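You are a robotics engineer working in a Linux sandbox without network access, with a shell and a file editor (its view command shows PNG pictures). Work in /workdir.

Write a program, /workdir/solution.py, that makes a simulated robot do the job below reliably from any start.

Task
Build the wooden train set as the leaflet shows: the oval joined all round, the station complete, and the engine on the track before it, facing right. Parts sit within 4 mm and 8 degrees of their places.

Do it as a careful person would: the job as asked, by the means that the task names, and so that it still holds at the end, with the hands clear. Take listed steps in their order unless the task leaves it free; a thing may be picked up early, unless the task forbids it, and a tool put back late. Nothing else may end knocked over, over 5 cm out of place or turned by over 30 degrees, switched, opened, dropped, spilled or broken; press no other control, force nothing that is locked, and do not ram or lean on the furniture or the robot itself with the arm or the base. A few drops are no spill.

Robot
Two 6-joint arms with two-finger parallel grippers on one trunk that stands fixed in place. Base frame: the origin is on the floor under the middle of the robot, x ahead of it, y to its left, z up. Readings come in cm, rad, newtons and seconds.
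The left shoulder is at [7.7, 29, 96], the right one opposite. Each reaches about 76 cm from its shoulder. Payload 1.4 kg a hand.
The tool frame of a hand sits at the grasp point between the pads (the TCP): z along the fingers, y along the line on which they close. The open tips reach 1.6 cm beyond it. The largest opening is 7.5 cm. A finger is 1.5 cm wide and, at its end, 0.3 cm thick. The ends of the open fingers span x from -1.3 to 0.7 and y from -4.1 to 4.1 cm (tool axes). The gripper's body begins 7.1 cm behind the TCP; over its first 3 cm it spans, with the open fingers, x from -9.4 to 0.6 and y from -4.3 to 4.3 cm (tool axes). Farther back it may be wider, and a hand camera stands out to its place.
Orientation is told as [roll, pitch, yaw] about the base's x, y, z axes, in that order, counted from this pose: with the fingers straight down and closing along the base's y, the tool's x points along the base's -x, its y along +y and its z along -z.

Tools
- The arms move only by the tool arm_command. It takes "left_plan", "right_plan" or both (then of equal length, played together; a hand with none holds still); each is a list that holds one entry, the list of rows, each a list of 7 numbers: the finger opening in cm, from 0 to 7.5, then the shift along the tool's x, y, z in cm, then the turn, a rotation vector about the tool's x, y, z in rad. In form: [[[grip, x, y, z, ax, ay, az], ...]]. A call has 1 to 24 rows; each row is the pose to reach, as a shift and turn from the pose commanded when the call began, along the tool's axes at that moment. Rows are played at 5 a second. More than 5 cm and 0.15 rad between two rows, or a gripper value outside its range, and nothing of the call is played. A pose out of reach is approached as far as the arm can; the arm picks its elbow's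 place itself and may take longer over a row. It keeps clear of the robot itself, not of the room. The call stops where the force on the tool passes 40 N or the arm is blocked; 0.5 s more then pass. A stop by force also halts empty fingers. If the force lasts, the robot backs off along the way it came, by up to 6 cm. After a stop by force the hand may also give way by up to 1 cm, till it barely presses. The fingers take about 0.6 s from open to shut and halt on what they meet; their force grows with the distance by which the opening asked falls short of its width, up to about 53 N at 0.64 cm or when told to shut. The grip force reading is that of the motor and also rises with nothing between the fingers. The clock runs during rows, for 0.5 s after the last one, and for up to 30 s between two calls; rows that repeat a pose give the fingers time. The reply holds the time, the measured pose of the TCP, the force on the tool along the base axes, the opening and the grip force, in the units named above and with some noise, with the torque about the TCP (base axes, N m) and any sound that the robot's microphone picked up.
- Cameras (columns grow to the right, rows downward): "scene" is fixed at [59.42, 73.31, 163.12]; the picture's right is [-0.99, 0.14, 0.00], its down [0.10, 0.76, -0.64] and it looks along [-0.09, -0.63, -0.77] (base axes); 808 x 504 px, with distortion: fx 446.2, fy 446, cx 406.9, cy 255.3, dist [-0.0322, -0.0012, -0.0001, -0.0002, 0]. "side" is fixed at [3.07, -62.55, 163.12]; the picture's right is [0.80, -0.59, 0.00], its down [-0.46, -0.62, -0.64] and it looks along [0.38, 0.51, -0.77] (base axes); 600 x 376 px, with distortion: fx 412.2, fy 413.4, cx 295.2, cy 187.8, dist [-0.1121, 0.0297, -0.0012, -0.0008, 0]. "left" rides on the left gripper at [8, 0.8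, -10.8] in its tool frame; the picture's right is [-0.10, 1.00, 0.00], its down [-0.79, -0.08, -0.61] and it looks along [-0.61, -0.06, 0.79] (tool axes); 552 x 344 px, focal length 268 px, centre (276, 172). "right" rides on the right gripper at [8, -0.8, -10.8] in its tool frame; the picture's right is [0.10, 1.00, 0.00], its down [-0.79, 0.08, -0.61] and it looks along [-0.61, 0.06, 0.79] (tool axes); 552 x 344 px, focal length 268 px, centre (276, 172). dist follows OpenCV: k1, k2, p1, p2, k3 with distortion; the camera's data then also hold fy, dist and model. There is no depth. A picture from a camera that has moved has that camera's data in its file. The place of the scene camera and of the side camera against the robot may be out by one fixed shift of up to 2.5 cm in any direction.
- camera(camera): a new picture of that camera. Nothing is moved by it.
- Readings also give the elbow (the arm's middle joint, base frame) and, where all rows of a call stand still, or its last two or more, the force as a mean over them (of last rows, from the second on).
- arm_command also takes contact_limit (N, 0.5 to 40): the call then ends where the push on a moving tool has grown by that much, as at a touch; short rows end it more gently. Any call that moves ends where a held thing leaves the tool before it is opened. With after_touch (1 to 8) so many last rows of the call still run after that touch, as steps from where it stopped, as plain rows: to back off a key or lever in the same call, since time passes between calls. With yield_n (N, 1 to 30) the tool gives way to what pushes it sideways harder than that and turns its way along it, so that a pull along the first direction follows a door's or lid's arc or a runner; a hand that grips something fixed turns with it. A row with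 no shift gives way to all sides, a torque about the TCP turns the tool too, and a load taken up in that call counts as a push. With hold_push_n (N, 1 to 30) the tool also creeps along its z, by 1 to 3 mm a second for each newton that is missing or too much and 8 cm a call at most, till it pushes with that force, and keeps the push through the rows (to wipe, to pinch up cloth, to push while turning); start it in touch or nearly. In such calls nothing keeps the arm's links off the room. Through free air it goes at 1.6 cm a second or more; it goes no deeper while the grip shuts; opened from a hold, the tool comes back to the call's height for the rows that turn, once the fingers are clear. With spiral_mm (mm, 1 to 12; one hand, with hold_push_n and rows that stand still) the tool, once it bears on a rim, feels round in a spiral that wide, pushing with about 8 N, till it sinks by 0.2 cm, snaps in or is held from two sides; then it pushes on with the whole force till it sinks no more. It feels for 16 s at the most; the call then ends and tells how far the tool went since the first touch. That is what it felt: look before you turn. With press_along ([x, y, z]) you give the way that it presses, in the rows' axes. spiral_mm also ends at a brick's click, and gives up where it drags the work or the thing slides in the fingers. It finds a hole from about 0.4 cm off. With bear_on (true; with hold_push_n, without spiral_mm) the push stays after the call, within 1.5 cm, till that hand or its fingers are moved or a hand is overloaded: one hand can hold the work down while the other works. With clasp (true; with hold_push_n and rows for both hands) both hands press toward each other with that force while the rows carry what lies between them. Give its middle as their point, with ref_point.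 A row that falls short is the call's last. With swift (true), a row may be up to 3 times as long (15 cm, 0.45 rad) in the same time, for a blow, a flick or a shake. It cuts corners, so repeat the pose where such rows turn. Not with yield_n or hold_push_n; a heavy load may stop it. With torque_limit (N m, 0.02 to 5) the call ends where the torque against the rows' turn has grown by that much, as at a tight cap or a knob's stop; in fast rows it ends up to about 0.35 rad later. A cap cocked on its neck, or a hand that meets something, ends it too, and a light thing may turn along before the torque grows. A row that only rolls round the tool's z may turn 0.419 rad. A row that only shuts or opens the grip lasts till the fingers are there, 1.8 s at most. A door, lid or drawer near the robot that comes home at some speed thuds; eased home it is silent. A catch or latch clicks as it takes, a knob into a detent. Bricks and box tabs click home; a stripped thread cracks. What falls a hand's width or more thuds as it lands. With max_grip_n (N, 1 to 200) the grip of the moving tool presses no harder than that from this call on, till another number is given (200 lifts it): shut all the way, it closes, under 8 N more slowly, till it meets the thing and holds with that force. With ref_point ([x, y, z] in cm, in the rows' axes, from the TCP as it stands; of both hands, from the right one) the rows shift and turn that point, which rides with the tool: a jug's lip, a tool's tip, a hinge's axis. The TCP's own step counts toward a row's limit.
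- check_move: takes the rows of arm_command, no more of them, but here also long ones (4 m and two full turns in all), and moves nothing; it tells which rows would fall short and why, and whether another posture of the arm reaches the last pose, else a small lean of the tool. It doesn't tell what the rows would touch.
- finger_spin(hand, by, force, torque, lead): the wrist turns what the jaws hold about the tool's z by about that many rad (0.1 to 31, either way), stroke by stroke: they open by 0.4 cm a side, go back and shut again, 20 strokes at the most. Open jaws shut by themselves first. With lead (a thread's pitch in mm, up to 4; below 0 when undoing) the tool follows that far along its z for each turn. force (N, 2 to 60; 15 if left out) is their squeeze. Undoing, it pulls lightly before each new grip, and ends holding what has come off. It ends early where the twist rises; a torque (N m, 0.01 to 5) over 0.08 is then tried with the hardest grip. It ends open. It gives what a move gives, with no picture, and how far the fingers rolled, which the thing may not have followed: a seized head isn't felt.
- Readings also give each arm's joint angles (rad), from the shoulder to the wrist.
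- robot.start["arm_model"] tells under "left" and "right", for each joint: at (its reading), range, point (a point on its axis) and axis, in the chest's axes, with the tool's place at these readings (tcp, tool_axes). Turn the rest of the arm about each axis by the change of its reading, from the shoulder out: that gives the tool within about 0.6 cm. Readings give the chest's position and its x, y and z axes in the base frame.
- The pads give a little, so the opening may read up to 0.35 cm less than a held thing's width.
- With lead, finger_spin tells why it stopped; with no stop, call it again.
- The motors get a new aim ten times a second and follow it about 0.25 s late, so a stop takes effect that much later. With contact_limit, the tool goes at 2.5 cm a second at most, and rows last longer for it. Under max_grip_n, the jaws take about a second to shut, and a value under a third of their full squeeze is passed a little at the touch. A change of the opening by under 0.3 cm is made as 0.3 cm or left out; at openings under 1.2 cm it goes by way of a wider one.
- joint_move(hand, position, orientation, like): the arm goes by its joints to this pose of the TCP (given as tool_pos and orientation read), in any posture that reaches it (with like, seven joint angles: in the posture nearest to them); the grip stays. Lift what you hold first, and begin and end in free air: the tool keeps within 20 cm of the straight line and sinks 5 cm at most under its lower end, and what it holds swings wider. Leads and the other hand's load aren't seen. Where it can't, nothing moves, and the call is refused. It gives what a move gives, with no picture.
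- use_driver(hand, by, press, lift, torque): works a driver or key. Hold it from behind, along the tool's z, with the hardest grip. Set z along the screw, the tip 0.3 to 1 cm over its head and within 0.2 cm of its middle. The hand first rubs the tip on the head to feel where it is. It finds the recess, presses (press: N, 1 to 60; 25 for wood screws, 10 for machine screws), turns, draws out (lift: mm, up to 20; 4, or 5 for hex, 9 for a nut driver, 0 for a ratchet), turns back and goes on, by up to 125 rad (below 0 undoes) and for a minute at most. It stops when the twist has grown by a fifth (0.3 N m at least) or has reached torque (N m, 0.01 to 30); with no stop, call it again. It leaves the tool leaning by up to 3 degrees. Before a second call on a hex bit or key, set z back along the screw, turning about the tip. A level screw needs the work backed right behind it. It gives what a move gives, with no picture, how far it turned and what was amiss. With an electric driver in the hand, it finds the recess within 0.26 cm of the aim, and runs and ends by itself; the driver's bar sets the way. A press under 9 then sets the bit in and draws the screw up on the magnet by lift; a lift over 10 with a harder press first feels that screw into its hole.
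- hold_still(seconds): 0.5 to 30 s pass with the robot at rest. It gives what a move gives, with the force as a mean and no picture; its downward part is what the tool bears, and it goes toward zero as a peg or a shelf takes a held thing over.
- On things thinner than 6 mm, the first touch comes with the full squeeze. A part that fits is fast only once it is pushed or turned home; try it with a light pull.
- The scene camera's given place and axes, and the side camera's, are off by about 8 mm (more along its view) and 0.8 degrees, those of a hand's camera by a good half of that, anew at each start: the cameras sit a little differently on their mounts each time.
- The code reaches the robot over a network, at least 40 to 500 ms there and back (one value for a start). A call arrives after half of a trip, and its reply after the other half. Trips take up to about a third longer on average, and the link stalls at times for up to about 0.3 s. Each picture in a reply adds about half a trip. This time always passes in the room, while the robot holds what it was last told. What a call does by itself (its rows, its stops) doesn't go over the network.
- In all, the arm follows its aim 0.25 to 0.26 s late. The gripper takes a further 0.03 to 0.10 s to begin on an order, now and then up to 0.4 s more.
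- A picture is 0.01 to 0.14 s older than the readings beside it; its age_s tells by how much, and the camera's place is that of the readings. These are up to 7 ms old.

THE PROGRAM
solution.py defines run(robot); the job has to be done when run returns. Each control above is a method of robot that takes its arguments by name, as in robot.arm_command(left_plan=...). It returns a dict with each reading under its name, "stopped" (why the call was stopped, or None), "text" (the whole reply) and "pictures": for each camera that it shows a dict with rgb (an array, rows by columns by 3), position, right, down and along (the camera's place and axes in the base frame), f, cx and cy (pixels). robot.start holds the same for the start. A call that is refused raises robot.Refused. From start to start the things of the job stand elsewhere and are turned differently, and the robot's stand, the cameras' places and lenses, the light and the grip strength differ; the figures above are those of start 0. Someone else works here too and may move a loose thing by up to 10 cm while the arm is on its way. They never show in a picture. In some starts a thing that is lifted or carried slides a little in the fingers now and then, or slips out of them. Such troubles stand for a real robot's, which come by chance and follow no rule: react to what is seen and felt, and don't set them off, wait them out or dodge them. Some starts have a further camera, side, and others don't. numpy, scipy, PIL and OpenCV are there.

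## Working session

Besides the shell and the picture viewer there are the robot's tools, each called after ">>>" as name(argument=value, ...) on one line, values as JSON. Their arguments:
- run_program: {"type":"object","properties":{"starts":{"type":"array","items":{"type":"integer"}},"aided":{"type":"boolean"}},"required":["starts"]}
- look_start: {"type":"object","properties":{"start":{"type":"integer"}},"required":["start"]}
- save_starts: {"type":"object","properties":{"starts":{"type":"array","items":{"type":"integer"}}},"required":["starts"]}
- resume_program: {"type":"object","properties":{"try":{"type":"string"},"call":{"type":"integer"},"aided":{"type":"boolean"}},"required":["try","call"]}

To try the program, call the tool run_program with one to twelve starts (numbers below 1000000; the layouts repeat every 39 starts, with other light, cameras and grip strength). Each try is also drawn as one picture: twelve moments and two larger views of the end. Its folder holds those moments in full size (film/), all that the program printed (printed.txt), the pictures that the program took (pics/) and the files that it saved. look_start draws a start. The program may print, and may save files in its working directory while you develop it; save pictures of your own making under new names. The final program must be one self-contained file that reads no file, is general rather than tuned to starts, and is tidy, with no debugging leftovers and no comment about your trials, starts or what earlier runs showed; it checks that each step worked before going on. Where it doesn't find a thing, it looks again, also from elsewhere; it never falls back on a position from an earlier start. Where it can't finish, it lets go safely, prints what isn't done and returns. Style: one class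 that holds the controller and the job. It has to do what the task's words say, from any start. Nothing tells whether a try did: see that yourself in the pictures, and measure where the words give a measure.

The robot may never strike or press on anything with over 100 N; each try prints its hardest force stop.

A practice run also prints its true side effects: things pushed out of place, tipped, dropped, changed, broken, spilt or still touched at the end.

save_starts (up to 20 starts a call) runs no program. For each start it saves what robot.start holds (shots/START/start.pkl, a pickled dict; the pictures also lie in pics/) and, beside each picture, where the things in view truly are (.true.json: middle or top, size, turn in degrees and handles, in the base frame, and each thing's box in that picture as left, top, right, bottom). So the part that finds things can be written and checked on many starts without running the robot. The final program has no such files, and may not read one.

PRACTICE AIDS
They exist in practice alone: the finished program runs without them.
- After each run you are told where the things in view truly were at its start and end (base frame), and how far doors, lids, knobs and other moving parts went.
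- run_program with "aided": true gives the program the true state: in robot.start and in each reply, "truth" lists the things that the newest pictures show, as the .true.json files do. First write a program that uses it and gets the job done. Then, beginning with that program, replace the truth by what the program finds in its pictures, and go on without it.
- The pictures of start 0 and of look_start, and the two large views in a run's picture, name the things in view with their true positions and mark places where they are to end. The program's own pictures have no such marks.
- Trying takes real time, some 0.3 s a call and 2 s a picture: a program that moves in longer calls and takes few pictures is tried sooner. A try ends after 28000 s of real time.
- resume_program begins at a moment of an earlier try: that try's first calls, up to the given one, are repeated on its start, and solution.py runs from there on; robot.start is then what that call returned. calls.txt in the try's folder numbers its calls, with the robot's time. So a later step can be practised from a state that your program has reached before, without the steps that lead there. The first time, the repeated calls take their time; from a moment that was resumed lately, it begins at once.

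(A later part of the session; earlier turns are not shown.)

```bash
cd /workdir && cat src/30_models* src/45_leaflet*
```

```text
# ------------------------------------------------------------------------------ shapes of the parts

WOOD, BLUE, RED, WHITE, YELLOW, BLACK, LEAF, BARK, CLOTH = range(9)
# For each paint: a mix of red, green and blue, and the least value that this has on the paint, in
# the open and in the shadow of a hand.
PAINT_MIX = np.array([[1, 0, 0], [0, 0, 1], [1, -1, 0], [0.5, -0.85, 0.5], [1, 0, -1],
                      [-0.2, -0.7, -0.1], [-1.7, 1.3, 0], [1.2, -1.2, 0]], np.float32)
PAINT_LEAST = np.array([[95, 90, 15, 0, 40, -125, 10, -12], [43, 40, 2, -2, 12, -125, -12, -12]])
# Mixes for brightness and for the two ways in which a colour can differ from that of the cloth.
TONES = np.array([[0.25, 0.5, 0.25], [1.5, -1.17, 0], [0, -1.02, 1.5]], np.float32)
CLOTH_COLOUR = np.array([90, 115, 78], np.float32)
SIGHT, HAND_SHADOW, SHADED_WOOD = 58.0, 21.0, 125

TRACK_TOP, TRACK_WIDTH, HALF_STRAIGHT, RADIUS, HALF_BEND = 1.2, 4.0, 7.2, 10.0, PI / 8
JOINT_CENTRE, PEG, NECK, SOCKET, SLOT, END_GAP = 1.15, 0.577, 0.32, 0.7, 0.42, 0.02
RAILS = ((-2.0, 1), (-1.6, -1), (-1.0, 1), (1.0, -1), (1.6, 1), (2.0, -1))
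PLATFORM_TOP, PLATFORM, LEDGE = 1.8, (9.2, 2.6, 11.6), 6.5
HOLE, HOLE_DEPTH, GROOVE, ROOF_SOCKET = 0.8, 1.3, 0.3, 0.8
POST_HOLES, TREE_HOLES, SIGNAL_HOLE = ((-3, 6), (3, 6)), ((-7.5, 10), (7.5, 10)), (7.5, 4)
RED_LAMP = np.array([0, -0.75, 6.15])
TILTS, ROUND = np.radians([0, 10, 20, -15, 32, 44, 50, 56, 62, -32, -46]), 12


def solid(paint, points):
    """A convex body: its corners and the planes that bound it."""
    hull = ConvexHull(points)
    return Record(paint=paint, points=hull.points[hull.vertices],
                  planes=np.unique(hull.equations.round(5), axis=0))


def block(paint, xs, ys, zs, bevel=0.0):
    corners = np.array(list(product(xs, ys, zs)), float)
    inward = bevel * np.sign(corners.mean(0) - corners)
    return solid(paint, np.vstack([corners + inward * (1 - axis) for axis in np.eye(3)]))


def lathe(paint, profile, pose=np.eye(4)):
    """A body of revolution about the z axis of a pose, from pairs of radius and height."""
    angles = np.arange(20) * PI / 10
    return solid(paint, carry(pose, [(1.008 * radius * np.cos(a), 1.008 * radius * np.sin(a), z)
                                     for radius, z in profile for a in angles]))


def line(start, end):
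    """Samples of an edge that has the face on its left: x, y and the outward normal."""
    start, span = np.array(start, float), np.subtract(end, start)
    length = np.linalg.norm(span)
    count = max(1, round(length / 0.22) - 1)
    points = start + np.outer(np.arange(1, count + 1) / (count + 1), span)
    return np.c_[points, np.tile([span[1] / length, -span[0] / length], (count, 1))]


def arc(centre, radius, first, last):
    angles = np.linspace(first, last, round(abs(last - first) * radius / 0.22) + 1)[1:-1]
    radial = np.c_[np.cos(angles), np.sin(angles)]
    return np.c_[centre + radius * radial, np.sign(last - first) * radial]


def lay(samples, pose, height, paint, worth=1):
    """Edge samples in the plane z = height of a pose: point and outward normal, both in space,
    the paint of their face, and their worth in telling whether a model fits."""
    return np.c_[carry(pose, np.c_[samples[:, :2], np.full(len(samples), height)]),
                 samples[:, 2:] @ pose[:3, :2].T, np.tile([paint, worth], (len(samples), 1))]


def along_track(kind, distance):
    """The pose on the centre line of a piece of track at a distance from its middle."""
    if kind == "curve":
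        return shift(y=RADIUS) @ turn(2, distance / RADIUS) @ shift(y=-RADIUS)
    return shift(distance)


def track_end(kind, sign):
    """The peg end (sign 1) or the socket end (sign -1) of a piece of track."""
    return along_track(kind, sign * (RADIUS * HALF_BEND if kind == "curve" else HALF_STRAIGHT))


def track_edges(kind):
    if kind == "curve":
        rails = [arc((0, RADIUS), RADIUS - y, -PI / 2 - way * HALF_BEND, -PI / 2 + way * HALF_BEND)
                 for y, way in RAILS]
    else:
        rails = [line((-way * HALF_STRAIGHT, y), (way * HALF_STRAIGHT, y)) for y, way in RAILS]
    edges = [lay(np.vstack(rails), np.eye(4), TRACK_TOP, WOOD)]
    for sign, radius, half in ((1, PEG, NECK), (-1, SOCKET, SLOT)):
        spans = ((-2, -1.6), (-1, -half), (half, 1), (1.6, 2))
        faces = [line(*[(-sign * END_GAP, y) for y in span[::sign]]) for span in spans]
        sides = [line(*[(x, side * half) for x in (0, 0.6)[::-side * sign]]) for side in (-1, 1)]
        head = arc((JOINT_CENTRE, 0), radius, -2.5 * sign, 2.5 * sign)
        edges += [lay(np.vstack(faces + sides), track_end(kind, sign), TRACK_TOP, WOOD),
                  lay(head, track_end(kind, sign), TRACK_TOP, WOOD, len(edges[0]) / 40)]
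    return np.vstack(edges)


def track_solids(kind):
    count = 3 if kind == "curve" else 1
    half = RADIUS * HALF_BEND if kind == "curve" else HALF_STRAIGHT
    section = list(product([0], (-2, 2), (0, TRACK_TOP)))
    cuts = carry(along_track(kind, np.linspace(-half, half, 2 * count + 1)), section)
    peg = carry(track_end(kind, 1), [(x, side * y, z) for x, y in ((0, NECK), (1.2, PEG), (1.7, 0.2))
                                     for side in (-1, 1) for z in (0, TRACK_TOP)])
    bodies = [cuts[2 * i:2 * i + 3].reshape(-1, 3) for i in range(count)]
    return [solid(WOOD, points) for points in bodies + [peg]]


def platform_edges():
    half, front, back = PLATFORM
    corners = [(LEDGE, 2), (LEDGE, front), (half, front), (half, back), (-half, back),
               (-half, front), (-LEDGE, front), (-LEDGE, 2)]
    rims = [arc(hole, HOLE, 2 * PI, 0) for hole in POST_HOLES + TREE_HOLES + (SIGNAL_HOLE,)]
    sides = [line(*pair) for pair in zip(corners, corners[1:])]
    return lay(np.vstack(rims + sides), np.eye(4), PLATFORM_TOP, BLUE)


def dowel(paint, height):
    return lathe(paint, ((0.65, 0), (0.75, 0.1), (0.75, height - 0.1), (0.65, height)))


def engine_solids():
    wheels = [lathe(BLACK, ((1.0, -0.2), (1.0, 0.2)), shift(x, y, 1.0) @ turn(0, PI / 2))
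              for x, y in product((-2.1, 2.1), (-1.3, 1.3))]
    boiler = ((1.0, -0.65), (1.15, -0.5), (1.15, 3.25), (1.0, 3.4))
    return wheels + [block(BLACK, (-3.6, 3.6), (-0.9, 0.9), (0.6, 2.1), 0.1),
                     block(RED, (-3.62, -0.87), (-1.4, 1.4), (2.1, 4.7), 0.19),
                     lathe(RED, boiler, shift(z=3.0) @ turn(1, PI / 2)),
                     lathe(BLACK, ((0.49, 4.1), (0.49, 5.22), (0.41, 5.3)), shift(2.3))]


def grips(sites, sides, tilts=TILTS):
    """Poses of the tool in a part's frame, each with its cost. The fingertips stand at a site
    (a pose and its cost), come from one of so many sides, and tilt about the closing line."""
    poses = [site @ turn(2, 2 * PI * side / sides) @ shift(0.3 * np.sin(tilt), 0, 0.45 * abs(np.sin(tilt)))
             @ turn(1, -tilt) @ DOWN @ shift(0.1, 0, -TIP)
             for (site, _), side, tilt in product(sites, range(sides), tilts)]
    costs = [cost + 2.5 * abs(tilt) for (_, cost), _, tilt in product(sites, range(sides), tilts)]
    return np.array(poses), np.array(costs)


def track_grips(kind, distances):
    return grips([(along_track(kind, distance) @ shift(z=0.2), 0.15 * abs(distance))
                  for distance in distances], 2, TILTS[:7])


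def model(solids, key, grasps=(None, None), width=0.0, count=1, folds=1, edges=None):
    """A kind of part: its bodies, the paint to look for, the grips on it and its width there, how
    many the set has, in how many turns it looks the same, and the edges of its top faces if these
    are to be fitted instead of its outline."""
    points = np.vstack([body.points for body in solids])
    low, high = points.min(0), points.max(0)
    grid = [np.linspace(low[i], high[i], int((high - low)[i] / 1.3) + 2) for i in (0, 1)]
    return Record(solids=solids, key=key, grips=grasps[0], grip_costs=grasps[1], width=width,
                  count=count, folds=folds, edges=edges, points=points, centre=(low + high) / 2,
                  sole=np.array(list(product(*grid, [0.0]))))


MODELS = {
    "station": model(
        track_solids("straight")
        + [block(BLUE, (-PLATFORM[0], PLATFORM[0]), PLATFORM[1:], (0, PLATFORM_TOP)),
           block(BLUE, (-LEDGE, LEDGE), (2, PLATFORM[1]), (0, PLATFORM_TOP))],
        BLUE, grips([(shift(0, 6, PLATFORM_TOP - 0.5) @ turn(2, PI / 2), 0)], 2, TILTS[:3]), 4.35,
        edges=np.vstack([track_edges("straight"), platform_edges()])),
    "curve": model(track_solids("curve"), WOOD, track_grips("curve", range(-2, 3)), 4.0, count=8,
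                   edges=track_edges("curve")),
    "straight": model(track_solids("straight"), WOOD, track_grips("straight", range(-4, 5, 2)), 4.0,
                      edges=track_edges("straight")),
    "engine": model(engine_solids(), RED, grips([(shift(-2.2, 0, 2.9), 0)], 2), 2.8),
    "roof": model([solid(RED, [(x, side * y, z) for x, side in product((-4.8, 4.8), (-1, 1))
                               for y, z in ((2.1, 0), (2.1, 1.2), (0, 2.6))])],
                  RED, track_grips("roof", (-2, 0, 2)), 4.2, folds=2),
    "signal": model([dowel(YELLOW, 4.1), block(BLACK, (-0.75, 0.75), (-0.75, 0.75), (4, 7), 0.13)],
                    YELLOW, grips([(shift(z=4.8), 0)], 4), 1.5),
    "post": model([dowel(WHITE, 6.0)], WHITE, grips([(shift(z=4.0), 0)], ROUND), 1.5, count=2,
                  folds=ROUND),
    "tree": model([dowel(BARK, 2.7),
                   lathe(LEAF, ((1.38, 2.6), (1.57, 2.83), (1.49, 4.08), (0.29, 6.6)))],
                  LEAF, grips([(shift(z=2.2), 0)], ROUND), 3.15, count=2, folds=ROUND),
}


# ------------------------------------------------------------------------------- shape of the hand

# Sections of a finger from its tip up: z in the tool's frame, x of its back edge, and how far its
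# inner and outer faces lie beyond half the opening. All have the same front edge.
FINGER = np.array([(1.5, -0.46, 0, 0.27), (0.9, -1.07, 0, 0.46), (-0.9, -2.67, 0.06, 0.76),
                   (-2.6, -4.42, 0.22, 1.46), (-4.6, -6.2, 0.3, 2.31), (-5.6, -7.2, 0.3, 2.7)])
FINGER_FRONT, CAMERA = 0.52, (8.0, 0.0, -10.8)


def finger_corners(section, opening, side):
    z, back, inner, outer = section
    return [(x, side * (opening / 2 + y), z) for x, y in
            ((back, inner), (FINGER_FRONT, inner), (FINGER_FRONT, outer), (back, inner + 0.2))]


def finger_solids(opening):
    return [solid(BLACK, finger_corners(low, opening, side) + finger_corners(high, opening, side))
            for side in (-1, 1) for low, high in zip(FINGER, FINGER[1:])]


def palm_solid(opening):
    half = max(4.3, opening / 2 + 2.8)
    return block(BLACK, (-9.4, 1.0), (-half, half), (-8.5, -6.2))


def hand_points(opening):
    """Points all over the lower side of a hand, its camera and its wrist."""
    heights = np.r_[np.arange(TIP, -1, -0.4), np.arange(-1.3, -5.6, -0.8)]
    sections = np.c_[heights, np.array([np.interp(-heights, -FINGER[:, 0], column)
                                        for column in FINGER.T[1:]]).T]
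    corners = np.array([finger_corners(section, opening, side)
                        for section in sections for side in (-1, 1)])
    half = max(4.3, opening / 2 + 3.0)
    palm = [(x, y, min(-5.6, x + 2.0)) for x in np.linspace(-9.6, 1, 9)
            for y in np.linspace(-half, half, 10)]
    camera = CAMERA + np.array(list(product((-1.6, 0, 1.6), (-2.2, 0, 2.2), (-1.6, 1.6))))
    wrist = list(product((-10.5, 2), (-6, 6), (-13, -20, -28)))
    return np.vstack([corners[:, [0, 1, 2]].reshape(-1, 3), corners.mean(1), palm, camera, wrist])



# ------------------------------------------------------------------------------------ the leaflet

JOINT_SLACK, POST_TOP = 0.045, PLATFORM_TOP - HOLE_DEPTH + 6.0


def joined(kind, previous, pose):
    """The pose of a piece of track that goes straight on from the peg of another."""
    return pose @ track_end(previous, 1) @ shift(JOINT_SLACK) @ inverse(track_end(kind, -1))


def leaflet():
    """The steps in their order. Each has a kind of part, its pose in the station's frame, and the
    height over that pose at which it enters its seat."""
    steps = [("station", np.eye(4), 0.0)]
    for kind in ["curve"] * 4 + ["straight"] + ["curve"] * 4:
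        steps.append((kind, joined(kind, *steps[-1][:2]), TRACK_TOP))
    steps.append(("engine", shift(z=TRACK_TOP - GROOVE), GROOVE))
    holes = (SIGNAL_HOLE,) + TREE_HOLES + POST_HOLES
    for kind, hole in zip(("signal", "tree", "tree", "post", "post"), holes):
        steps.append((kind, shift(*hole, PLATFORM_TOP - HOLE_DEPTH), HOLE_DEPTH))
    steps.append(("roof", shift(0, POST_HOLES[0][1], POST_TOP - ROOF_SOCKET), ROOF_SOCKET))
    return [Record(index=index, kind=kind, shape=MODELS[kind], pose=pose, entry=entry,
                   track=kind in ("curve", "straight"))
            for index, (kind, pose, entry) in enumerate(steps)]


STEPS = leaflet()
OVAL = STEPS[:10]


def alike(shape, pose):
    """The poses in which a part looks the same as in a given one."""
    return pose @ turn(2, 2 * PI * np.arange(shape.folds) / shape.folds)


def joint_centre(kind, sign):
    """The middle of the peg (sign 1) or the socket (sign -1) of a piece of track."""
    return track_end(kind, sign) @ shift(JOINT_CENTRE)


def laid_on(anchors, targets):
    """The motion on the table that lays two points as well as it can on two others."""
    (x, y), (u, v) = (points[1, :2] - points[0, :2] for points in (anchors, targets))
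    return (flat(*targets.mean(0)[:2], np.arctan2(v, u) - np.arctan2(y, x))
            @ shift(*-anchors.mean(0)[:2]))


def nearest_alike(shape, goal, pose):
    """Of the poses that look like a goal, the one that is turned most like a pose."""
    if shape.folds == ROUND:
        return shift(*goal[:3, 3]) @ turn(2, yaw_of(pose))
    goals = alike(shape, goal)
    return goals[abs(wrap(yaw_of(goals) - yaw_of(pose))).argmin()]


def misfit(shape, pose, goal):
    """How far a part is from a goal: sideways, in height, in its turn and in its tilt."""
    goal = nearest_alike(shape, goal, pose)
    ends = np.outer((-1, 1), (0.3 * np.ptp(shape.points[:, 0]), 0, 0))
    gaps = carry(pose, ends) - carry(goal, ends)
    return Record(side=np.linalg.norm(gaps[:, :2], axis=1).max(), height=gaps[:, 2].max(),
                  middle=np.linalg.norm(gaps[:, :2].mean(0)),
                  yaw=abs(wrap(yaw_of(pose) - yaw_of(goal))),
                  tilt=np.arccos(min(pose[2, 2], 1.0)))
```

```bash
cd /workdir && cat src/40_vision*
```

```text
# --------------------------------------------------------------------------------------- pictures

GUESS_SPREAD = variances(0.05, 0.05, 0.15, 1.0, 1.0, 0.5)
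SEAT_SPREAD = variances(0.02, 0.02, 0.04, 0.25, 0.25, 0.1)


def cloth_colour(rgb):
    """The usual colour of the table's green cloth in a picture, or None if it shows too little."""
    pixels = cv2.blur(rgb, (5, 5))[::3, ::3].reshape(-1, 3).astype(np.float32)
    green = (pixels[:, 1] > 1.1 * pixels[:, [0, 2]].max(1)) & (pixels[:, 1] > 25)
    return np.median(pixels[green], 0) if green.mean() > 0.1 else None


def paint_labels(colour):
    """The paint of each pixel of a picture that is balanced on the cloth; -1 for none."""
    red, green, blue = cv2.split(colour + 6)
    warm, cold = np.log(red / green), np.log(blue / green)
    rules = {
        RED: ((warm > 0.55) & (cold > -0.25) | (warm > 0.9)) & (red > 60),
        YELLOW: (warm > 0) & (warm < 0.5) & (cold < -0.74) & (red > 90),
        WOOD: (warm > 0.02) & (warm < 0.55) & (cold < -0.22) & (red > 50),
        BLUE: (cold > 0.05) & (warm < -0.02) & (green > 65),
        WHITE: (abs(warm - 0.04) < 0.16) & (cold > -0.2) & (green > 120),
        LEAF: (warm < -0.46) & (green > 45),
        CLOTH: (warm < -0.1) & (cold < -0.18) & (green > 30),
        BLACK: green < 70,
    }
    return np.select(list(rules.values()), list(rules), -1).astype(np.int8)


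def project(view, points):
    local = (points - view.pose[:3, 3]) @ view.pose[:3, :3]
    return view.focal * local[..., :2] / np.maximum(local[..., 2:], 0.5) + view.centre


def rays(view, pixels):
    """Directions through pixels, scaled to a depth of 1."""
    local = np.c_[(np.atleast_2d(pixels) - view.centre) / view.focal, np.ones(np.size(pixels) // 2)]
    return local @ view.pose[:3, :3].T


def depth(view, points):
    return (points - view.pose[:3, 3]) @ view.pose[:3, 2]


def at_height(view, pixel, height):
    """Where the ray through a pixel comes down to a height."""
    ray, eye = rays(view, pixel)[0], view.pose[:3, 3]
    return eye + ray * (height - eye[2]) / min(ray[2], -0.05)


def lookup(image, pixels, outside):
    """The values of an image at pixels."""
    column, row = np.moveaxis(np.rint(pixels).astype(int), -1, 0)
    inside = (column > 1) & (row > 1) & (column < image.shape[1] - 2) & (row < image.shape[0] - 2)
    return np.where(inside, image[row * inside, column * inside], outside)


def entry_depths(view, solids, pose, pixels):
    """For each pixel and each solid, the depth at which the ray enters it, or infinity."""
    planes = np.vstack([body.planes for body in solids])
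    starts = np.cumsum([0] + [len(body.planes) for body in solids[:-1]])
    eye = carry(inverse(pose), [view.pose[:3, 3]])[0]
    rate = rays(view, pixels) @ pose[:3, :3] @ planes[:, :3].T
    crossing = -(planes[:, :3] @ eye + planes[:, 3]) / np.where(rate == 0, 1e-9, rate)
    enter = np.maximum.reduceat(np.where(rate < 0, crossing, -np.inf), starts, 1)
    leave = np.minimum.reduceat(np.where(rate >= 0, crossing, np.inf), starts, 1)
    return np.where((enter < leave) & (enter > 0), enter, np.inf)


def fill(canvas, pixels, value):
    hull = cv2.convexHull(np.rint(np.clip(pixels, -3000, 3000) * 8).astype(np.int32))
    cv2.fillConvexPoly(canvas, hull, value, shift=3)


def grow(mask, pixels):
    return cv2.dilate(mask.astype(np.uint8), np.ones((2 * pixels + 1,) * 2, np.uint8)) > 0


def cover(view, solids, pose):
    """The mask of the pixels that solids cover."""
    canvas = np.zeros(view.labels.shape, np.uint8)
    for body in solids:
        fill(canvas, project(view, carry(pose, body.points)), 1)
    return canvas > 0


def outline(view, solids, pose):
    """The edges that solids show where their outlines part one paint from another."""
    found = []
    for index, body in enumerate(solids):
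        points = carry(pose, body.points)
        pixels = project(view, points)
        ring = cv2.convexHull(pixels.astype(np.float32), returnPoints=False).ravel()
        ring = np.r_[ring, ring[0]]
        spans = np.diff(pixels[ring], axis=0)
        lengths = np.linalg.norm(spans, axis=1) + 1e-9
        ends = np.cumsum(lengths)
        marks = np.arange(1.0, ends[-1], max(2.0, ends[-1] / 140))
        side = np.searchsorted(ends, marks)
        rest = ((ends[side] - marks) / lengths[side])[:, None]
        found.append(np.c_[rest * points[ring[side]] + (1 - rest) * points[ring[side + 1]],
                           spans[side][:, ::-1] * [1, -1] / lengths[side, None],
                           np.full(len(side), index)])
    found = np.vstack(found)
    points, normals, owners = found[:, :3], found[:, 3:5], found[:, 5].astype(int)
    paints = np.array([body.paint for body in solids])
    if len(solids) > 1:
        pixels, others = project(view, points), owners[:, None] != np.arange(len(solids))
        before = entry_depths(view, solids, pose, pixels) < depth(view, points)[:, None] - 0.04
        beside = np.isfinite(entry_depths(view, solids, pose, pixels + 1.5 * normals))
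        keep = ~(others & (before | beside & (paints == paints[owners, None]))).any(1)
        points, normals, owners = points[keep], normals[keep], owners[keep]
    return points, normals, paints[owners], np.ones(len(points))


def model_edges(view, shape, pose):
    """Points on the edges that a model shows: with normals in the picture, paints and worth."""
    if shape.edges is None:
        return outline(view, shape.solids, pose)
    edges = shape.edges[::1 + int(depth(view, pose[:3, 3]) > 28)]
    points = carry(pose, edges[:, :3])
    tangents = np.cross([0, 0, 1], edges[:, 3:6]) @ pose[:3, :3].T
    pixels = project(view, points)
    normals = (project(view, points + 0.01 * tangents) - pixels)[:, ::-1] * [-1, 1]
    normals /= np.linalg.norm(normals, axis=1, keepdims=True) + 1e-12
    keep = entry_depths(view, shape.solids[-2:], pose, pixels).min(1) > depth(view, points) - 0.25
    return points[keep], normals[keep], edges[keep, 6].astype(int), edges[keep, 7]


def in_sight(view, points, others):
    """Which points are in the picture and not behind the gripper or others (solids and pose)."""
    pixels, depths = project(view, points), depth(view, points)
    seen = ~lookup(view.hidden, pixels, True) & (depths > 3)
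    for solids, pose in others:
        if seen.any():
            seen[seen] = entry_depths(view, solids, pose, pixels[seen]).min(1) > depths[seen] - 0.25
    return seen


def best_peaks(slope, offsets, allowed, reach):
    """In each row of slopes, the offset of the allowed peak that is both high and near, or NaN."""
    before, here, after = slope[:, :-2], slope[:, 1:-1], slope[:, 2:]
    peaks = (here >= before) & (here > after) & (here > 4.5) & (abs(offsets) <= reach) & allowed
    merit = np.where(peaks, np.sqrt(abs(here)) * np.exp(-0.7 * (offsets / reach) ** 2), 0)
    best = np.arange(len(slope)), merit.argmax(1)
    bend = np.minimum(before[best] - 2 * here[best] + after[best], -1e-6)
    fine = offsets[best[1]] + 0.25 * (before[best] - after[best]) / bend
    return np.where(merit[best] > 0, fine, np.nan)


def find_edges(view, points, normals, paints, reach):
    """Along each normal, how far off the paint ends in the picture; NaN where it does not.

    Top faces and black end where their mix falls, other paints at any change of colour. Shaded
    wood may be no brighter than the cloth; it then ends where its hue does."""
    pixels = project(view, points)
    least = PAINT_LEAST[(depth(view, points) < HAND_SHADOW).astype(int), paints]
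    steps = np.arange(-np.ceil(reach) - 3, np.ceil(reach) + 3.1, 0.5)
    grid = (pixels[:, None] + steps[:, None] * normals[:, None]).astype(np.float32)
    aside = (0.8 * normals[:, None, ::-1] * [1, -1]).astype(np.float32)
    colours = sum(cv2.remap(view.colour, grid + k * aside, None, cv2.INTER_LINEAR,
                            borderMode=cv2.BORDER_REPLICATE) for k in (-1, 0, 1)) / 3
    level = np.einsum("nsc,nc->ns", colours, PAINT_MIX[paints])
    falls = (colours[:, 2:-4] - colours[:, 4:-2]) @ TONES.T
    slope = np.where(np.isin(paints, (WOOD, BLUE, BLACK))[:, None],
                     level[:, 2:-4] - level[:, 4:-2], np.linalg.norm(falls, axis=2))
    painted = level[:, 1:-7] > least[:, None]
    found = best_peaks(slope, steps[4:-4], painted, reach)
    shaded = painted & (level[:, 1:-7] < SHADED_WOOD) & (paints == WOOD)[:, None]
    return np.where(np.isnan(found), best_peaks(falls[..., 1], steps[4:-4], shaded, reach), found)


def edge_motion(view, points, normals, origin):
    """How far edges move along their normals in the picture for unit twists at an origin."""
    pull = np.c_[normals * view.focal, -((project(view, points) - view.centre) * normals).sum(1)]
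    pull = pull @ view.pose[:3, :3].T / depth(view, points)[:, None]
    return np.c_[np.cross(points - origin, pull), pull]


def fit_model(view, shape, expected, spread, others=(), start=None, reach=4.0):
    """Lays a model on the edges in a picture, given its expected pose and that twist's covariance.

    Gives the pose, what the edges alone say about it (information and pull, for twists from the
    expected pose), the share of the edges in sight and the share of those that were found."""
    pose = expected if start is None else start
    prior = np.linalg.inv(block_diag(spread, 0.2 ** 2))
    swell = 0.0
    for reach in np.maximum(reach * np.array([1, 0.8, 0.55, 0.35, 0.2]), 1.6):
        points, normals, paints, worth = model_edges(view, shape, pose)
        seen = in_sight(view, points, others)
        if seen.sum() < 12:
            return None
        sight, worth = worth[seen].sum() / worth.sum(), worth[seen]
        points, normals, paints = points[seen], normals[seen], paints[seen]
        offsets = find_edges(view, points, normals, paints, reach)
        found = np.isfinite(offsets)
        if found.sum() < 8:
            return Record(pose=pose, sight=sight, quality=0.0, matches=0, surprise=0.0)
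        motion = np.c_[edge_motion(view, points, normals, pose[:3, 3]), np.ones(len(points))][found]
        here = np.r_[twist_to(pose, expected), 0]
        wanted = offsets[found] + motion @ here
        twist = np.r_[here[:6], swell]
        for scale in np.maximum(reach * np.array([0.5, 0.3, 0.2, 0.15]), 0.3):
            weights = 1 / (1 + ((wanted - motion @ twist) / scale) ** 2) ** 2 / 0.45 ** 2
            information = motion.T @ (weights[:, None] * motion)
            pull = motion.T @ (weights * wanted)
            twist = np.linalg.solve(information + prior, pull)
        pose, swell = nudge(expected, twist[:6]), twist[6]
    matches = worth[found][abs(wanted - motion @ twist) < 0.7]
    share = information[:6, 6] / (information[6, 6] + prior[6, 6])
    return Record(pose=pose, information=information[:6, :6] - np.outer(share, information[6, :6]),
                  pull=pull[:6] - share * pull[6], sight=sight, matches=len(matches),
                  quality=matches.sum() / worth.sum(),
                  surprise=twist[:6] @ prior[:6, :6] @ twist[:6])


def match_template(view, shape, pose, mask, reach):
    """Slides the key paint of a model over a mask of that paint, by up to reach pixels.

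    Gives how well they overlap at best and the pose, at the same height, for that place."""
    bodies = sorted(shape.solids, key=lambda body: -depth(view, carry(pose, body.points)).mean())
    corners = project(view, carry(pose, shape.points))
    low = np.floor(corners.min(0)).astype(int) - 4
    size = np.ceil(corners.max(0)).astype(int) + 5 - low
    if size.max() > 500:
        return 0.0, pose
    canvas = np.zeros(size[::-1], np.uint8)
    for body in bodies:
        fill(canvas, project(view, carry(pose, body.points)) - low, int(body.paint == shape.key))
    window = np.array([[1, 0, reach - low[0]], [0, 1, reach - low[1]]], np.float32)
    painted, clear = (cv2.warpAffine(image.astype(np.uint8), window, tuple(size + 2 * reach),
                                     flags=cv2.INTER_NEAREST) for image in (mask, ~view.hidden))
    common, around, visible = (
        cv2.matchTemplate(image, template.astype(np.uint8), cv2.TM_CCORR)
        for image, template in ((painted, canvas), (painted, grow(canvas, 3)), (clear, canvas)))
    overlap = common / (0.85 * visible + 0.15 * canvas.sum() + around - common + 1)
    row, column = np.unravel_index(overlap.argmax(), overlap.shape)
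    centre = carry(pose, [shape.centre])[0]
    moved = at_height(view, project(view, centre) + [column - reach, row - reach], centre[2])
    return overlap.max(), shift(*moved - centre) @ pose


def refit(view, shape, expected, spread, others, slacks, least):
    """Fits a model at its expected pose, and with more and more slack till it fits well.

    Gives the best fit that has the least quality, or None, and how well its paint overlapped."""
    best, overlap, across = None, 1.0, view.pose[:3, :2]
    scale = view.focal / depth(view, carry(expected, [shape.centre])[0])
    for slack in slacks:
        wider = spread + np.diag(np.square(slack)[[0, 0, 1, 2, 2, 3]])
        reach = 2.5 * scale * np.sqrt(np.trace(across.T @ wider[3:, 3:] @ across) / 2)
        for searching in (False, True)[:1 + (reach > 5 and len(slacks) > 1)]:
            start = expected
            if searching:
                overlap, start = match_template(view, shape, expected, view.labels == shape.key,
                                                min(int(reach), 60))
            fit = fit_model(view, shape, expected, wider, others, start, np.clip(reach, 3, 6))
            if fit and fit.quality > least and fit.matches > 20 and fit.surprise < 30:
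                best, fit.slack, least = fit, slack, fit.quality + 0.12
                if fit.quality > 0.78:
                    return best, overlap
    return best, overlap


def blobs(mask, ground, unknown):
    """The connected patches of a mask that have cloth round a good part of their border."""
    count, index, boxes, centres = cv2.connectedComponentsWithStats(mask.astype(np.uint8))
    for label in range(1, count):
        left, top, width, height, area = boxes[label]
        if area >= 25:
            window = np.s_[max(top - 6, 0):top + height + 6, max(left - 6, 0):left + width + 6]
            patch = index[window] == label
            border = grow(patch, 5) & ~grow(patch, 2) & ~unknown[window]
            if ground[window][border].sum() > 0.3 * border.sum():
                yield Record(centre=centres[label], area=area, size=max(width, height))


def overlap_in_picture(a, b):
    return (a.min(0) < b.max(0)).all() and (b.min(0) < a.max(0)).all()


def guess_poses(view, shape, mask, blob):
    """The few poses on the table in which a model best covers a patch of its paint."""
    place = at_height(view, blob.centre, shape.centre[2])
    size = np.ptp(shape.points, axis=0).max() * view.focal / depth(view, place)
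    if (np.linalg.norm(place - view.pose[:3, 3]) > SIGHT or not 0.3 * size < blob.size < 2.5 * size
            or blob.area < 0.04 * size ** 2):
        return []
    yaws = np.arange(0, 2 * PI / shape.folds if shape.folds < ROUND else 0.1, PI / 12)
    guesses = [match_template(view, shape, flat(*place[:2], yaw) @ shift(*-shape.centre[:2]), mask,
                              int(0.4 * size) + 4) for yaw in yaws]
    overlaps = np.array([overlap for overlap, _ in guesses])
    peaks = (overlaps >= np.roll(overlaps, 1)) & (overlaps >= np.roll(overlaps, -1)) & (overlaps > 0.45)
    return [guesses[index][1] for index in np.argsort(-overlaps) if peaks[index]][:3]


# --------------------------------------------------------------------- charts of the table from above

CELL, CORNER, GRID = 0.25, np.array([-10.0, -90.0]), (480, 720)


def cells(points):
    """The rows and columns of the chart under points."""
    index = np.rint((points[..., :2] - CORNER) / CELL).astype(int)
    return index[..., 0].clip(0, GRID[0] - 1), index[..., 1].clip(0, GRID[1] - 1)


def seen_from_above(view, mask):
    """A mask of a picture, laid on the table."""
    to_world = np.array([[0, CELL, CORNER[0]], [CELL, 0, CORNER[1]], [0, 0, 0]])
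    to_world[:, 2] -= view.pose[:3, 3]
    lens = np.array([[view.focal, 0, view.centre[0]], [0, view.focal, view.centre[1]], [0, 0, 1]])
    chart = cv2.warpPerspective(mask.astype(np.uint8), lens @ view.pose[:3, :3].T @ to_world,
                                GRID[::-1], flags=cv2.INTER_NEAREST | cv2.WARP_INVERSE_MAP)
    near = np.zeros(GRID, np.uint8)
    ahead = view.pose[:3, 3] + 20 * view.pose[:3, 2]
    cv2.circle(near, tuple(map(int, cells(ahead)[::-1])), int(52 / CELL), 1, -1)
    return (chart & near) > 0



def relief(placed):
    """A chart of the heights of some shapes, each given with its pose."""
    bodies = [carry(pose, body.points) for shape, pose in placed for body in shape.solids]
    chart = np.zeros(GRID, np.float32)
    for points in sorted(bodies, key=lambda points: points[:, 2].max()):
        fill(chart, ((points[:, :2] - CORNER) / CELL)[:, ::-1], points[:, 2].max())
    return chart


def widen(chart, margin):
    size = 2 * round(margin / CELL) + 1
    return cv2.dilate(chart, cv2.getStructuringElement(cv2.MORPH_ELLIPSE, (size, size)))


def clearance(chart, poses, points):
    """How far some points in the frame of a pose, or of each of many, stay above a chart."""
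    points = carry(poses, points)
    return (points[..., 2] - chart[cells(points)]).min(-1)
```

```bash
cd /workdir && cat src/50_class*
```

```text
# ---------------------------------------------------------------------------------------- the job

PART_SLOTS = 26
HOVER, SAFE_LEVEL, FINGER_GAP, FETCH, STRAY, BLOCKED = 3.0, 8.5, 1.4, 8.0, 0.24, 8.0
STATES = 60 + 6 * PART_SLOTS
# How far a part may be from where it is expected, if need be: tilt, turn, slide and rise. Only a
# camera that is near can tell the last of these.
SLACKS, NEAR = np.array([(0, 0, 0, 0), (0, 0.1, 0.6, 0), (0.06, 0.1, 0.6, 0.4)]), 30.0
# Where each hand looks from, the first place also being where it waits: x, y, z, yaw and tilt.
LOOKOUTS = ((25, 41, 21, 0, 0), (29, 42, 17, 0.9, 0.1), (42, 34, 16, 0.2, 0.35),
            (40, 17, 16, -0.5, 0.25), (26, 15, 19, -1.2, -0.1), (24, 25, 19, 1.1, 0))


class TrainBuilder:
    """The controller of both arms, its knowledge of the table, and the steps of the leaflet."""

    def __init__(self, robot):
        self.robot = robot
        self.parts = {}
        self.looks = 0
        self.hints = []
        self.glimpses = []
        self.top = self.walls = self.edge = self.site = None
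        self.random = np.random.default_rng(0)
        self.occupants = [None] * len(STEPS)
        self.tallies = Counter()
        self.covariance = np.zeros((STATES, STATES))
        self.arms = []
        for index, (name, side) in enumerate(SIDES.items()):
            rows = np.arange(30 * index, 30 * index + 30)
            self.covariance[rows, rows] = ERROR_SIGMA ** 2
            self.arms.append(Record(name=name, side=side, rows=rows, errors=ERROR_MEAN.copy(),
                                    joints=np.zeros(6), aim=None, opening=FULL_OPENING, width=0.0,
                                    held=None, mount=None, cloth=CLOTH_COLOUR, view=None,
                                    snags=[]))

    # ------------------------------------------------------------------------------- the filter

    @staticmethod
    def joint_errors(arm, joints):
        sag = arm.errors[SAG] * joint_loads(arm.side, joints)
        return arm.errors[OFFSETS] + sag + arm.errors[PLAY]

    @staticmethod
    def base(arm):
        shoulder = shift(*SHOULDER * [1, arm.side, 1])
        return nudge(shoulder, arm.errors[BASE]) @ inverse(shoulder)

    def tool(self, arm, joints=None):
        """Where the tool of an arm truly is, now or at other joint readings."""
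        joints = arm.joints if joints is None else joints
        return self.base(arm) @ tool_at(arm.side, joints + self.joint_errors(arm, joints))

    def camera(self, arm, joints=None):
        return self.tool(arm, joints) @ arm.mount @ nudge(np.eye(4), arm.errors[MOUNT])

    def joints_for(self, arm, tool):
        """The joint readings at which the tool is truly at a pose, or at each of many."""
        joints = solve_joints(arm.side, inverse(self.base(arm)) @ tool)
        return joints - self.joint_errors(arm, joints if joints.ndim == 1 else arm.joints)

    def tool_twists(self, arm, origin):
        """How each state of the filter moves a point that rides on the tool."""
        frames = links(arm.side, arm.joints + self.joint_errors(arm, arm.joints))
        joints = twists_about(*joint_axes(arm.side, frames), origin)
        shoulder = shift(*SHOULDER * [1, arm.side, 1])
        twists = np.zeros((6, STATES))
        twists[:, arm.rows[:MOUNT.start]] = np.hstack(
            [joints, joints * joint_loads(arm.side, arm.joints), joints,
             frame_twists(shoulder, origin)])
        return twists

    def mount_twists(self, arm, origin):
        twists = np.zeros((6, STATES))
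        twists[:, arm.rows[MOUNT]] = frame_twists(self.camera(arm), origin)
        return twists

    def sight_twists(self, arm, part):
        """How each state of the filter moves a part against the camera of an arm."""
        origin = part.pose[:3, 3]
        return np.eye(STATES)[part.rows] - self.tool_twists(arm, origin) - self.mount_twists(arm, origin)

    def spread(self, twists):
        return twists @ self.covariance @ twists.T

    def measure(self, twists, noise, information, pull):
        """Takes in a measurement of some twists, given as information and pull."""
        common = self.covariance @ twists.T
        gain = common @ np.linalg.inv(np.eye(len(pull)) + information @ (twists @ common + noise))
        self.covariance -= gain @ information @ common.T
        self.covariance = (self.covariance + self.covariance.T) / 2
        change = gain @ pull
        for arm in self.arms:
            arm.errors += change[arm.rows]
        for part in self.parts.values():
            part.pose = nudge(part.pose, change[part.rows])

    def remap(self, rows, twists):
        """Replaces some states by a linear function of all."""
        self.covariance[rows] = twists @ self.covariance
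        self.covariance[:, rows] = self.covariance @ twists.T

    def loosen(self, part, tilt=0.0, yaw=0.0, slide=0.0, rise=0.0):
        self.covariance[part.rows, part.rows] += np.square([tilt, tilt, yaw, slide, slide, rise])

    def sense(self, arm, reply):
        """Takes in an arm's readings; what the hand holds goes with it."""
        joints = np.delete(reply[arm.name + "_joint angles"], 2)
        arm.width = reply[arm.name + "_width"]
        part, before = arm.held, self.tool(arm)
        if part:
            own = np.eye(STATES)[part.rows]
            self.remap(part.rows, own - self.tool_twists(arm, part.pose[:3, 3]))
        play, kept = arm.rows[PLAY], np.where(abs(joints - arm.joints) < 0.0005, 0.8, 0.0)
        self.remap(play, kept[:, None] * np.eye(STATES)[play])
        self.covariance[play, play] += (1 - kept ** 2) * JOINT_PLAY ** 2
        drift = arm.rows[OFFSETS]
        self.covariance[drift, drift] += OFFSET_DRIFT ** 2 * abs(joints - arm.joints).max()
        arm.errors[PLAY] *= kept
        arm.joints = joints
        if part:
            motion = self.tool(arm) @ inverse(before)
            part.pose = motion @ part.pose
            self.remap(part.rows, block_diag(motion[:3, :3], motion[:3, :3]) @ own
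                       + self.tool_twists(arm, part.pose[:3, 3]))
            self.loosen(part, 0.003, 0.002, 0.01, 0.01)

    def add_part(self, kind, pose):
        free = [slot for slot in range(PART_SLOTS) if slot not in self.parts]
        slot = free[0] if free else min(self.parts, key=lambda key: self.parts[key].sightings)
        shape = MODELS[kind]
        part = Record(kind=kind, shape=shape, pose=pose, slot=slot, seen=-1, missed=-1, sightings=0,
                      rows=np.arange(60 + 6 * slot, 66 + 6 * slot), resting=False, doubts=0,
                      lamps=0.0)
        self.parts[slot] = part
        self.remap(part.rows, np.zeros((6, STATES)))
        return part

    def forget(self, part):
        if self.known(part):
            del self.parts[part.slot]

    def known(self, part):
        return self.parts.get(part.slot) is part

    def holder(self, part):
        return next((arm for arm in self.arms if arm.held is part), None)

    def rest(self, part, gate=14.0):
        """Takes a part to stand on the table, if that agrees with what is known of it."""
        if self.standing(self.others(part))[cells(carry(part.pose, [part.shape.centre])[0])]:
            return
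        upright = flat(*part.pose[:2, 3], yaw_of(part.pose))
        gap = twist_to(upright, part.pose)[[0, 1, 5]]
        twists = np.eye(STATES)[part.rows[[0, 1, 5]]]
        doubt = self.spread(twists) + variances(0.01, 0.01, 0.08)
        if gap @ np.linalg.solve(doubt, gap) < gate:
            information = np.linalg.inv(variances(0.002, 0.002, 0.01))
            self.measure(twists, 0, information, information @ gap)
            part.resting = True

    # ----------------------------------------------------------------------------------- seeing

    def view_of(self, arm, picture):
        """A hand camera's picture, balanced on the cloth and with the hand itself masked."""
        cloth = cloth_colour(picture["rgb"])
        arm.cloth = arm.cloth if cloth is None else cloth
        colour = cv2.GaussianBlur(picture["rgb"].astype(np.float32), (0, 0), 0.6)
        colour *= CLOTH_COLOUR / arm.cloth
        view = Record(pose=self.camera(arm), focal=picture["f"], colour=colour,
                      centre=np.array([picture["cx"], picture["cy"]]) - 0.5,
                      labels=paint_labels(colour))
        hand = finger_solids(arm.width) + [palm_solid(arm.width)]
        view.hidden = grow(cover(view, hand, self.tool(arm)), 3)
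        return view

    def find_mount(self, arm):
        """Finds where a hand's camera sits by the open fingers in its first picture."""
        start, picture = self.robot.start, self.robot.start["pictures"][arm.name]
        self.sense(arm, start)
        tool, camera = shift(*start[arm.name + "_tool_pos"]), shift(*picture["position"])
        tool[:3, :3] = Rotation.from_euler("xyz", start[arm.name + "_orientation"]).as_matrix()
        camera[:3, :3] = Rotation.from_matrix(
            np.c_[picture["right"], picture["down"], picture["along"]]).as_matrix()
        arm.mount = inverse(tool @ DOWN) @ camera
        view, tool = self.view_of(arm, picture), self.tool(arm)
        view.hidden[:] = np.arange(len(view.hidden))[:, None] > 1.25 * view.centre[1]
        fingers, twists = model(finger_solids(arm.width), BLACK), -self.mount_twists(arm, tool[:3, 3])
        fit = fit_model(view, fingers, tool, self.spread(twists), reach=30)
        fit = fit_model(view, fingers, tool, self.spread(twists), start=fit.pose, reach=6)
        if fit.quality > 0.5:
            self.measure(twists, variances([0.004] * 3, [0.04] * 3), fit.information, fit.pull)

    def look(self, arm, widely=True):
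        """Takes a picture with a hand's camera and brings the known parts up to date with it.
        Looking widely also takes in new ones."""
        picture = self.robot.camera(camera=arm.name)["pictures"][arm.name]
        arm.view = view = self.view_of(arm, picture)
        self.looks += 1
        eye = view.pose[:3, 3]
        for part in sorted(self.parts.values(), key=lambda part: (
                part.shape.edges is None, np.linalg.norm(part.pose[:3, 3] - eye))):
            self.track(arm, view, part)
        if self.site is not None and not arm.held:
            self.find_seated(arm, view)
        if widely or self.missing():
            self.detect(arm, view)
        if self.site is not None:
            self.take_stock()
        return view

    def screens(self, view, shape, pose, part=None):
        """The other parts that may hide some of a shape in a picture."""
        pixels = project(view, carry(pose, shape.points))
        return [(other.shape.solids, other.pose) for other in self.parts.values()
                if other is not part and depth(view, other.pose[:3, 3]) > 3
                and overlap_in_picture(pixels, project(view, carry(other.pose, other.shape.points)))]

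    def track(self, arm, view, part):
        """Fits a known part in a picture; it is forgotten if it is plainly gone."""
        view.pose = self.camera(arm)
        shape, held = part.shape, self.holder(part)
        centre = carry(part.pose, [shape.centre])[0]
        distance, ray = depth(view, centre), centre - view.pose[:3, 3]
        steepness = 1 if shape.edges is None or held else -ray[2] / np.linalg.norm(ray)
        if (distance < 4 or np.linalg.norm(ray) > SIGHT or steepness < min(0.3, distance / 70)
                or abs(project(view, centre) / view.centre - 1).max() > 1.6):
            return
        others = self.screens(view, shape, part.pose, part)
        sight = in_sight(view, model_edges(view, shape, part.pose)[0], others).mean()
        if sight < (0.45 if distance > 25 else 0.25 if shape.edges is None else 0.15):
            return
        seated = any(part is other for other in self.occupants)
        slacks = SLACKS[:1 if sight < 0.35 else 3 if distance < NEAR and steepness > 0.45 else 2]
        if len(slacks) == 3 and not (part.resting or held or seated):
            self.loosen(part, 0.03, 0, 0, 0.1)
        twists, scale = self.sight_twists(arm, part), view.focal / distance
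        blur = (1 if shape.edges is not None else 2) / scale
        noise = block_diag(0.1 * blur ** 2 * np.eye(3) / 20,
                           0.08 * blur ** 2 * np.eye(3) + 0.003 ** 2 * np.outer(ray, ray))
        least = 0.5 if held or part.kind == "station" else 0.6 if shape.edges is None else 0.7
        fit, overlap = refit(view, shape, part.pose, self.spread(twists) + noise, others, slacks, least)
        if fit:
            self.loosen(part, *fit.slack)
            part.resting &= not fit.slack[0]
            self.measure(twists, noise, fit.information, fit.pull)
            part.seen, part.quality = self.looks, fit.quality
            part.sightings += 1
            if not part.resting and not held:
                self.rest(part)
            if part.kind == "signal" and not held:
                self.find_lamps(view, part, fit.pose, others)
        else:
            part.missed = self.looks
            if sight > 0.6 and steepness > 0.3 and overlap < (0.08 if seated else 0.35) and not held:
                self.forget(part)

    def find_lamps(self, view, signal, pose, others):
        """Weighs up which two faces of the signal bear the lamps, and turns its model to suit."""
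        faces = pose @ turn(2, np.arange(4) * PI / 2)
        lamps = carry(faces, [RED_LAMP])[:, 0]
        toward = view.pose[:3, 3] - lamps
        distances = np.linalg.norm(toward, axis=1)
        facing = -(faces[:, :3, 1] * toward).sum(1) / distances
        red = lookup(view.colour @ PAINT_MIX[RED], project(view, lamps), 0) > 35
        clear = in_sight(view, lamps, others) & (facing > 0.3)
        signal.lamps += (clear * np.where(red, 2, -1) * facing * 20 / distances) @ [1, -1, 1, -1]
        if signal.lamps < 0:
            signal.pose = signal.pose @ turn(2, -np.copysign(PI / 2, signal.pose[0, 0]))
            signal.lamps *= -1

    def find_seated(self, arm, view):
        """Looks in the seats of finished steps for parts that have been lost from sight."""
        for step, part in zip(STEPS, self.occupants):
            pose = self.site @ step.pose
            if (self.tallies["done", step.index] and (not part or part.missed == self.looks)
                    and 4 < depth(view, pose[:3, 3]) < NEAR + 10):
                others = [screen for screen in self.screens(view, step.shape, pose)
                          if screen[0] is not step.shape.solids
                          or np.linalg.norm(screen[1][:3, 3] - pose[:3, 3]) > 3.5]
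                fit = refit(view, step.shape, pose, SEAT_SPREAD, others, SLACKS[:1], 0.75)[0]
                if fit and fit.sight > 0.5:
                    self.enrol(arm, view, step.kind, fit.pose)

    def detect(self, arm, view):
        """Adds the parts that a picture shows on the cloth and that are not yet known."""
        view.pose = self.camera(arm)
        unknown = view.hidden.copy()
        for part in self.parts.values():
            if (part.missed < self.looks or self.holder(part)) and depth(view, part.pose[:3, 3]) > 3:
                unknown |= grow(cover(view, part.shape.solids, part.pose), 2)
        for key in (BLUE, WOOD, RED, YELLOW, LEAF, WHITE):
            mask = ((view.labels == key) & ~unknown).astype(np.uint8)
            mask = cv2.morphologyEx(mask, cv2.MORPH_OPEN, np.ones((2, 2), np.uint8), anchor=(0, 0))
            if key == WHITE:
                mask = cv2.morphologyEx(mask, cv2.MORPH_TOPHAT, np.ones((27, 27), np.uint8))
            for blob in blobs(mask, view.labels == CLOTH, unknown):
                part = self.identify(arm, view, (view.labels == key) & ~unknown, key, blob)
                if part:
                    view.pose = self.camera(arm)
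                    unknown |= grow(cover(view, part.shape.solids, part.pose), 2)
                else:
                    place = at_height(view, blob.centre, 1.5)
                    if blob.area * (depth(view, place) / view.focal) ** 2 > 2:
                        self.hints.append(place)

    def identify(self, arm, view, mask, key, blob):
        """Tries each kind of part of a paint, turned all ways, on a patch of that paint."""
        best = Record(merit=0.0)
        for kind, shape in MODELS.items():
            for pose in guess_poses(view, shape, mask, blob) if shape.key == key else ():
                fit, others = Record(pose=pose), self.screens(view, shape, pose)
                for reach in (8, 5, 3):
                    fit = fit and fit_model(view, shape, pose, GUESS_SPREAD, others, fit.pose, reach)
                if fit and fit.quality > 0.7 and (
                        fit.sight > 0.55 and fit.matches > 25 or kind == "station" and fit.matches > 120):
                    overlap = match_template(view, shape, fit.pose, mask, 0)[0]
                    if overlap > 0.5 and fit.quality + overlap > best.merit:
                        best = Record(merit=fit.quality + overlap, pose=fit.pose, kind=kind)
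        return self.enrol(arm, view, best.kind, best.pose) if best.merit else None

    def enrol(self, arm, view, kind, pose):
        """Takes in a part that a picture shows, in place of older notions of what is there."""
        for other in list(self.parts.values()):
            if np.linalg.norm(other.pose[:3, 3] - pose[:3, 3]) < 3.5:
                kinds, same = (kind, other.kind), other.shape.key == MODELS[kind].key
                if (kinds == ("straight", "station") or same and self.holder(other)
                        or kind == other.kind and other.seen == self.looks
                        and np.linalg.norm(other.pose[:3, 3] - pose[:3, 3]) < 1.2):
                    return None
                if kinds == ("station", "straight") or same and other.seen < self.looks:
                    self.forget(other)
        part, (x, y) = self.add_part(kind, pose), pose[:2, 3]
        if part.shape.folds == ROUND:
            part.pose = pose @ turn(2, np.arctan2(y - np.sign(y) * SHOULDER[1], x - SHOULDER[0])
                                    - yaw_of(pose))
        elif kind == "signal":
            part.pose = pose @ turn(2, wrap(yaw_of(pose), PI / 2) - PI / 2 - yaw_of(pose))
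        self.remap(part.rows, self.tool_twists(arm, pose[:3, 3]))
        self.loosen(part, 0.05, 0.1, 0.5, 0.5)
        if depth(view, pose[:3, 3]) > NEAR:
            self.rest(part, np.inf)
        self.track(arm, view, part)
        if part.seen < self.looks:
            self.forget(part)
            return None
        return part

    # ----------------------------------------------------------------------------------- moving

    def play(self, arm, aims, pace=1.0):
        """Commands an arm through some joint angles, in rows as long as they may be."""
        rows = [arm.aim]
        for aim in aims:
            tools = tool_at(arm.side, np.linspace(rows[-1], aim, 11))
            steps = inverse(tools[:-1]) @ tools[1:]
            length = max(np.linalg.norm(steps[:, :3, 3], axis=1).max() / 4.5,
                         Rotation.from_matrix(steps[:, :3, :3]).magnitude().max() / 0.135)
            rows += list(np.linspace(rows[-1], aim, int(10 * length / pace) + 2)[1:])
        for first in range(1, len(rows), 20):
            batch = np.array(rows[first:first + 20])
            steps = inverse(tool_at(arm.side, arm.aim)) @ tool_at(arm.side, batch)
            plan = np.c_[np.full(len(batch), arm.opening), steps[:, :3, 3],
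                         Rotation.from_matrix(steps[:, :3, :3]).as_rotvec()]
            reply = self.robot.arm_command(**{arm.name + "_plan": [plan.tolist()]})
            self.sense(arm, reply)
            arm.aim = batch[-1]
            if reply["stopped"] or abs(arm.aim - arm.joints).max() > 0.15:
                arm.aim = arm.joints
                raise RuntimeError(f"the {arm.name} arm was stopped: {reply['stopped']}")

    def follow(self, arm, path, pace=1.0):
        """Moves an arm through joint readings; the commands lead them by the joints' friction."""
        changes = np.diff([arm.joints] + list(path), axis=0)
        aims = list(path + DEAD_BAND * np.tanh(changes / 0.0035))
        self.play(arm, aims + aims[-1:] * (3 if aims[-1][2] < BENT_ELBOW else 0), pace)

    def jump(self, arm, joints):
        """Sends an arm through free air to joint angles, after which its command is known."""
        tool = tool_at(arm.side, joints)
        self.sense(arm, self.robot.joint_move(
            hand=arm.name, position=(tool[:3, 3] + [0, 0, TABLE_HEIGHT]).tolist(),
            orientation=Rotation.from_matrix((tool @ DOWN)[:3, :3]).as_euler("xyz").tolist(),
            like=np.insert(joints, 2, 0).tolist()))
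        arm.aim = joints

    def grip(self, arm, opening):
        arm.opening = opening
        self.play(arm, [arm.aim] * 2)

    @staticmethod
    def lookout(arm, index):
        x, y, z, yaw, tilt = LOOKOUTS[index]
        tool = shift(x, arm.side * y, z) @ turn(2, arm.side * yaw) @ turn(1, -tilt) @ DOWN
        return solve_joints(arm.side, tool)

    def survey(self):
        for arm in self.arms:
            self.find_mount(arm)
            self.jump(arm, self.lookout(arm, 0))
        for arm in self.arms:
            self.grip(arm, 0.0)
            for index in (5, 4, 3, 2, 1, 0):
                self.follow(arm, [self.lookout(arm, index)])
                self.glimpse(arm)

    def glimpse(self, arm):
        """Looks, and keeps the cloth in the picture for the chart of the table."""
        view = self.look(arm)
        self.glimpses.append(Record(arm=arm, joints=arm.joints, focal=view.focal, centre=view.centre,
                                    cloth=~grow((view.labels != CLOTH) | view.hidden, 1)))

    def chart_table(self):
        """Charts the open table top, the frame of its near edge, and what stands round it."""
        cloth = relief((part.shape, part.pose) for part in self.parts.values()) > 0
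        for glimpse in self.glimpses:
            glimpse.pose = self.camera(glimpse.arm, glimpse.joints)
            cloth |= seen_from_above(glimpse, glimpse.cloth)
        cloth = grow(~grow(~cloth, 3), 3)
        self.top = ~grow(~grow(cloth, 24), 24)
        places = np.stack(np.indices(GRID), -1) * CELL + CORNER
        yaws = np.radians(np.arange(-35, 35, 0.5))
        frames = turn(2, yaws)[:, :2, :2]
        bounds = np.percentile(places[::4, ::4][self.top[::4, ::4]] @ frames, (1, 99), axis=1)
        best = ((bounds[1] - bounds[0]) @ [1, 0.5]).argmin()
        ahead, aside = np.moveaxis(places @ frames[best], -1, 0)
        near, right, left = bounds[0, best, 0], bounds[0, best, 1], bounds[1, best, 1]
        self.edge = flat(near / np.cos(yaws[best]), 0, yaws[best])
        walls = ~self.top & (ahead > near + 25) & (aside > right + 3) & (aside < left - 3)
        self.walls = np.float32(40) * (walls | (aside < right - 7))
```

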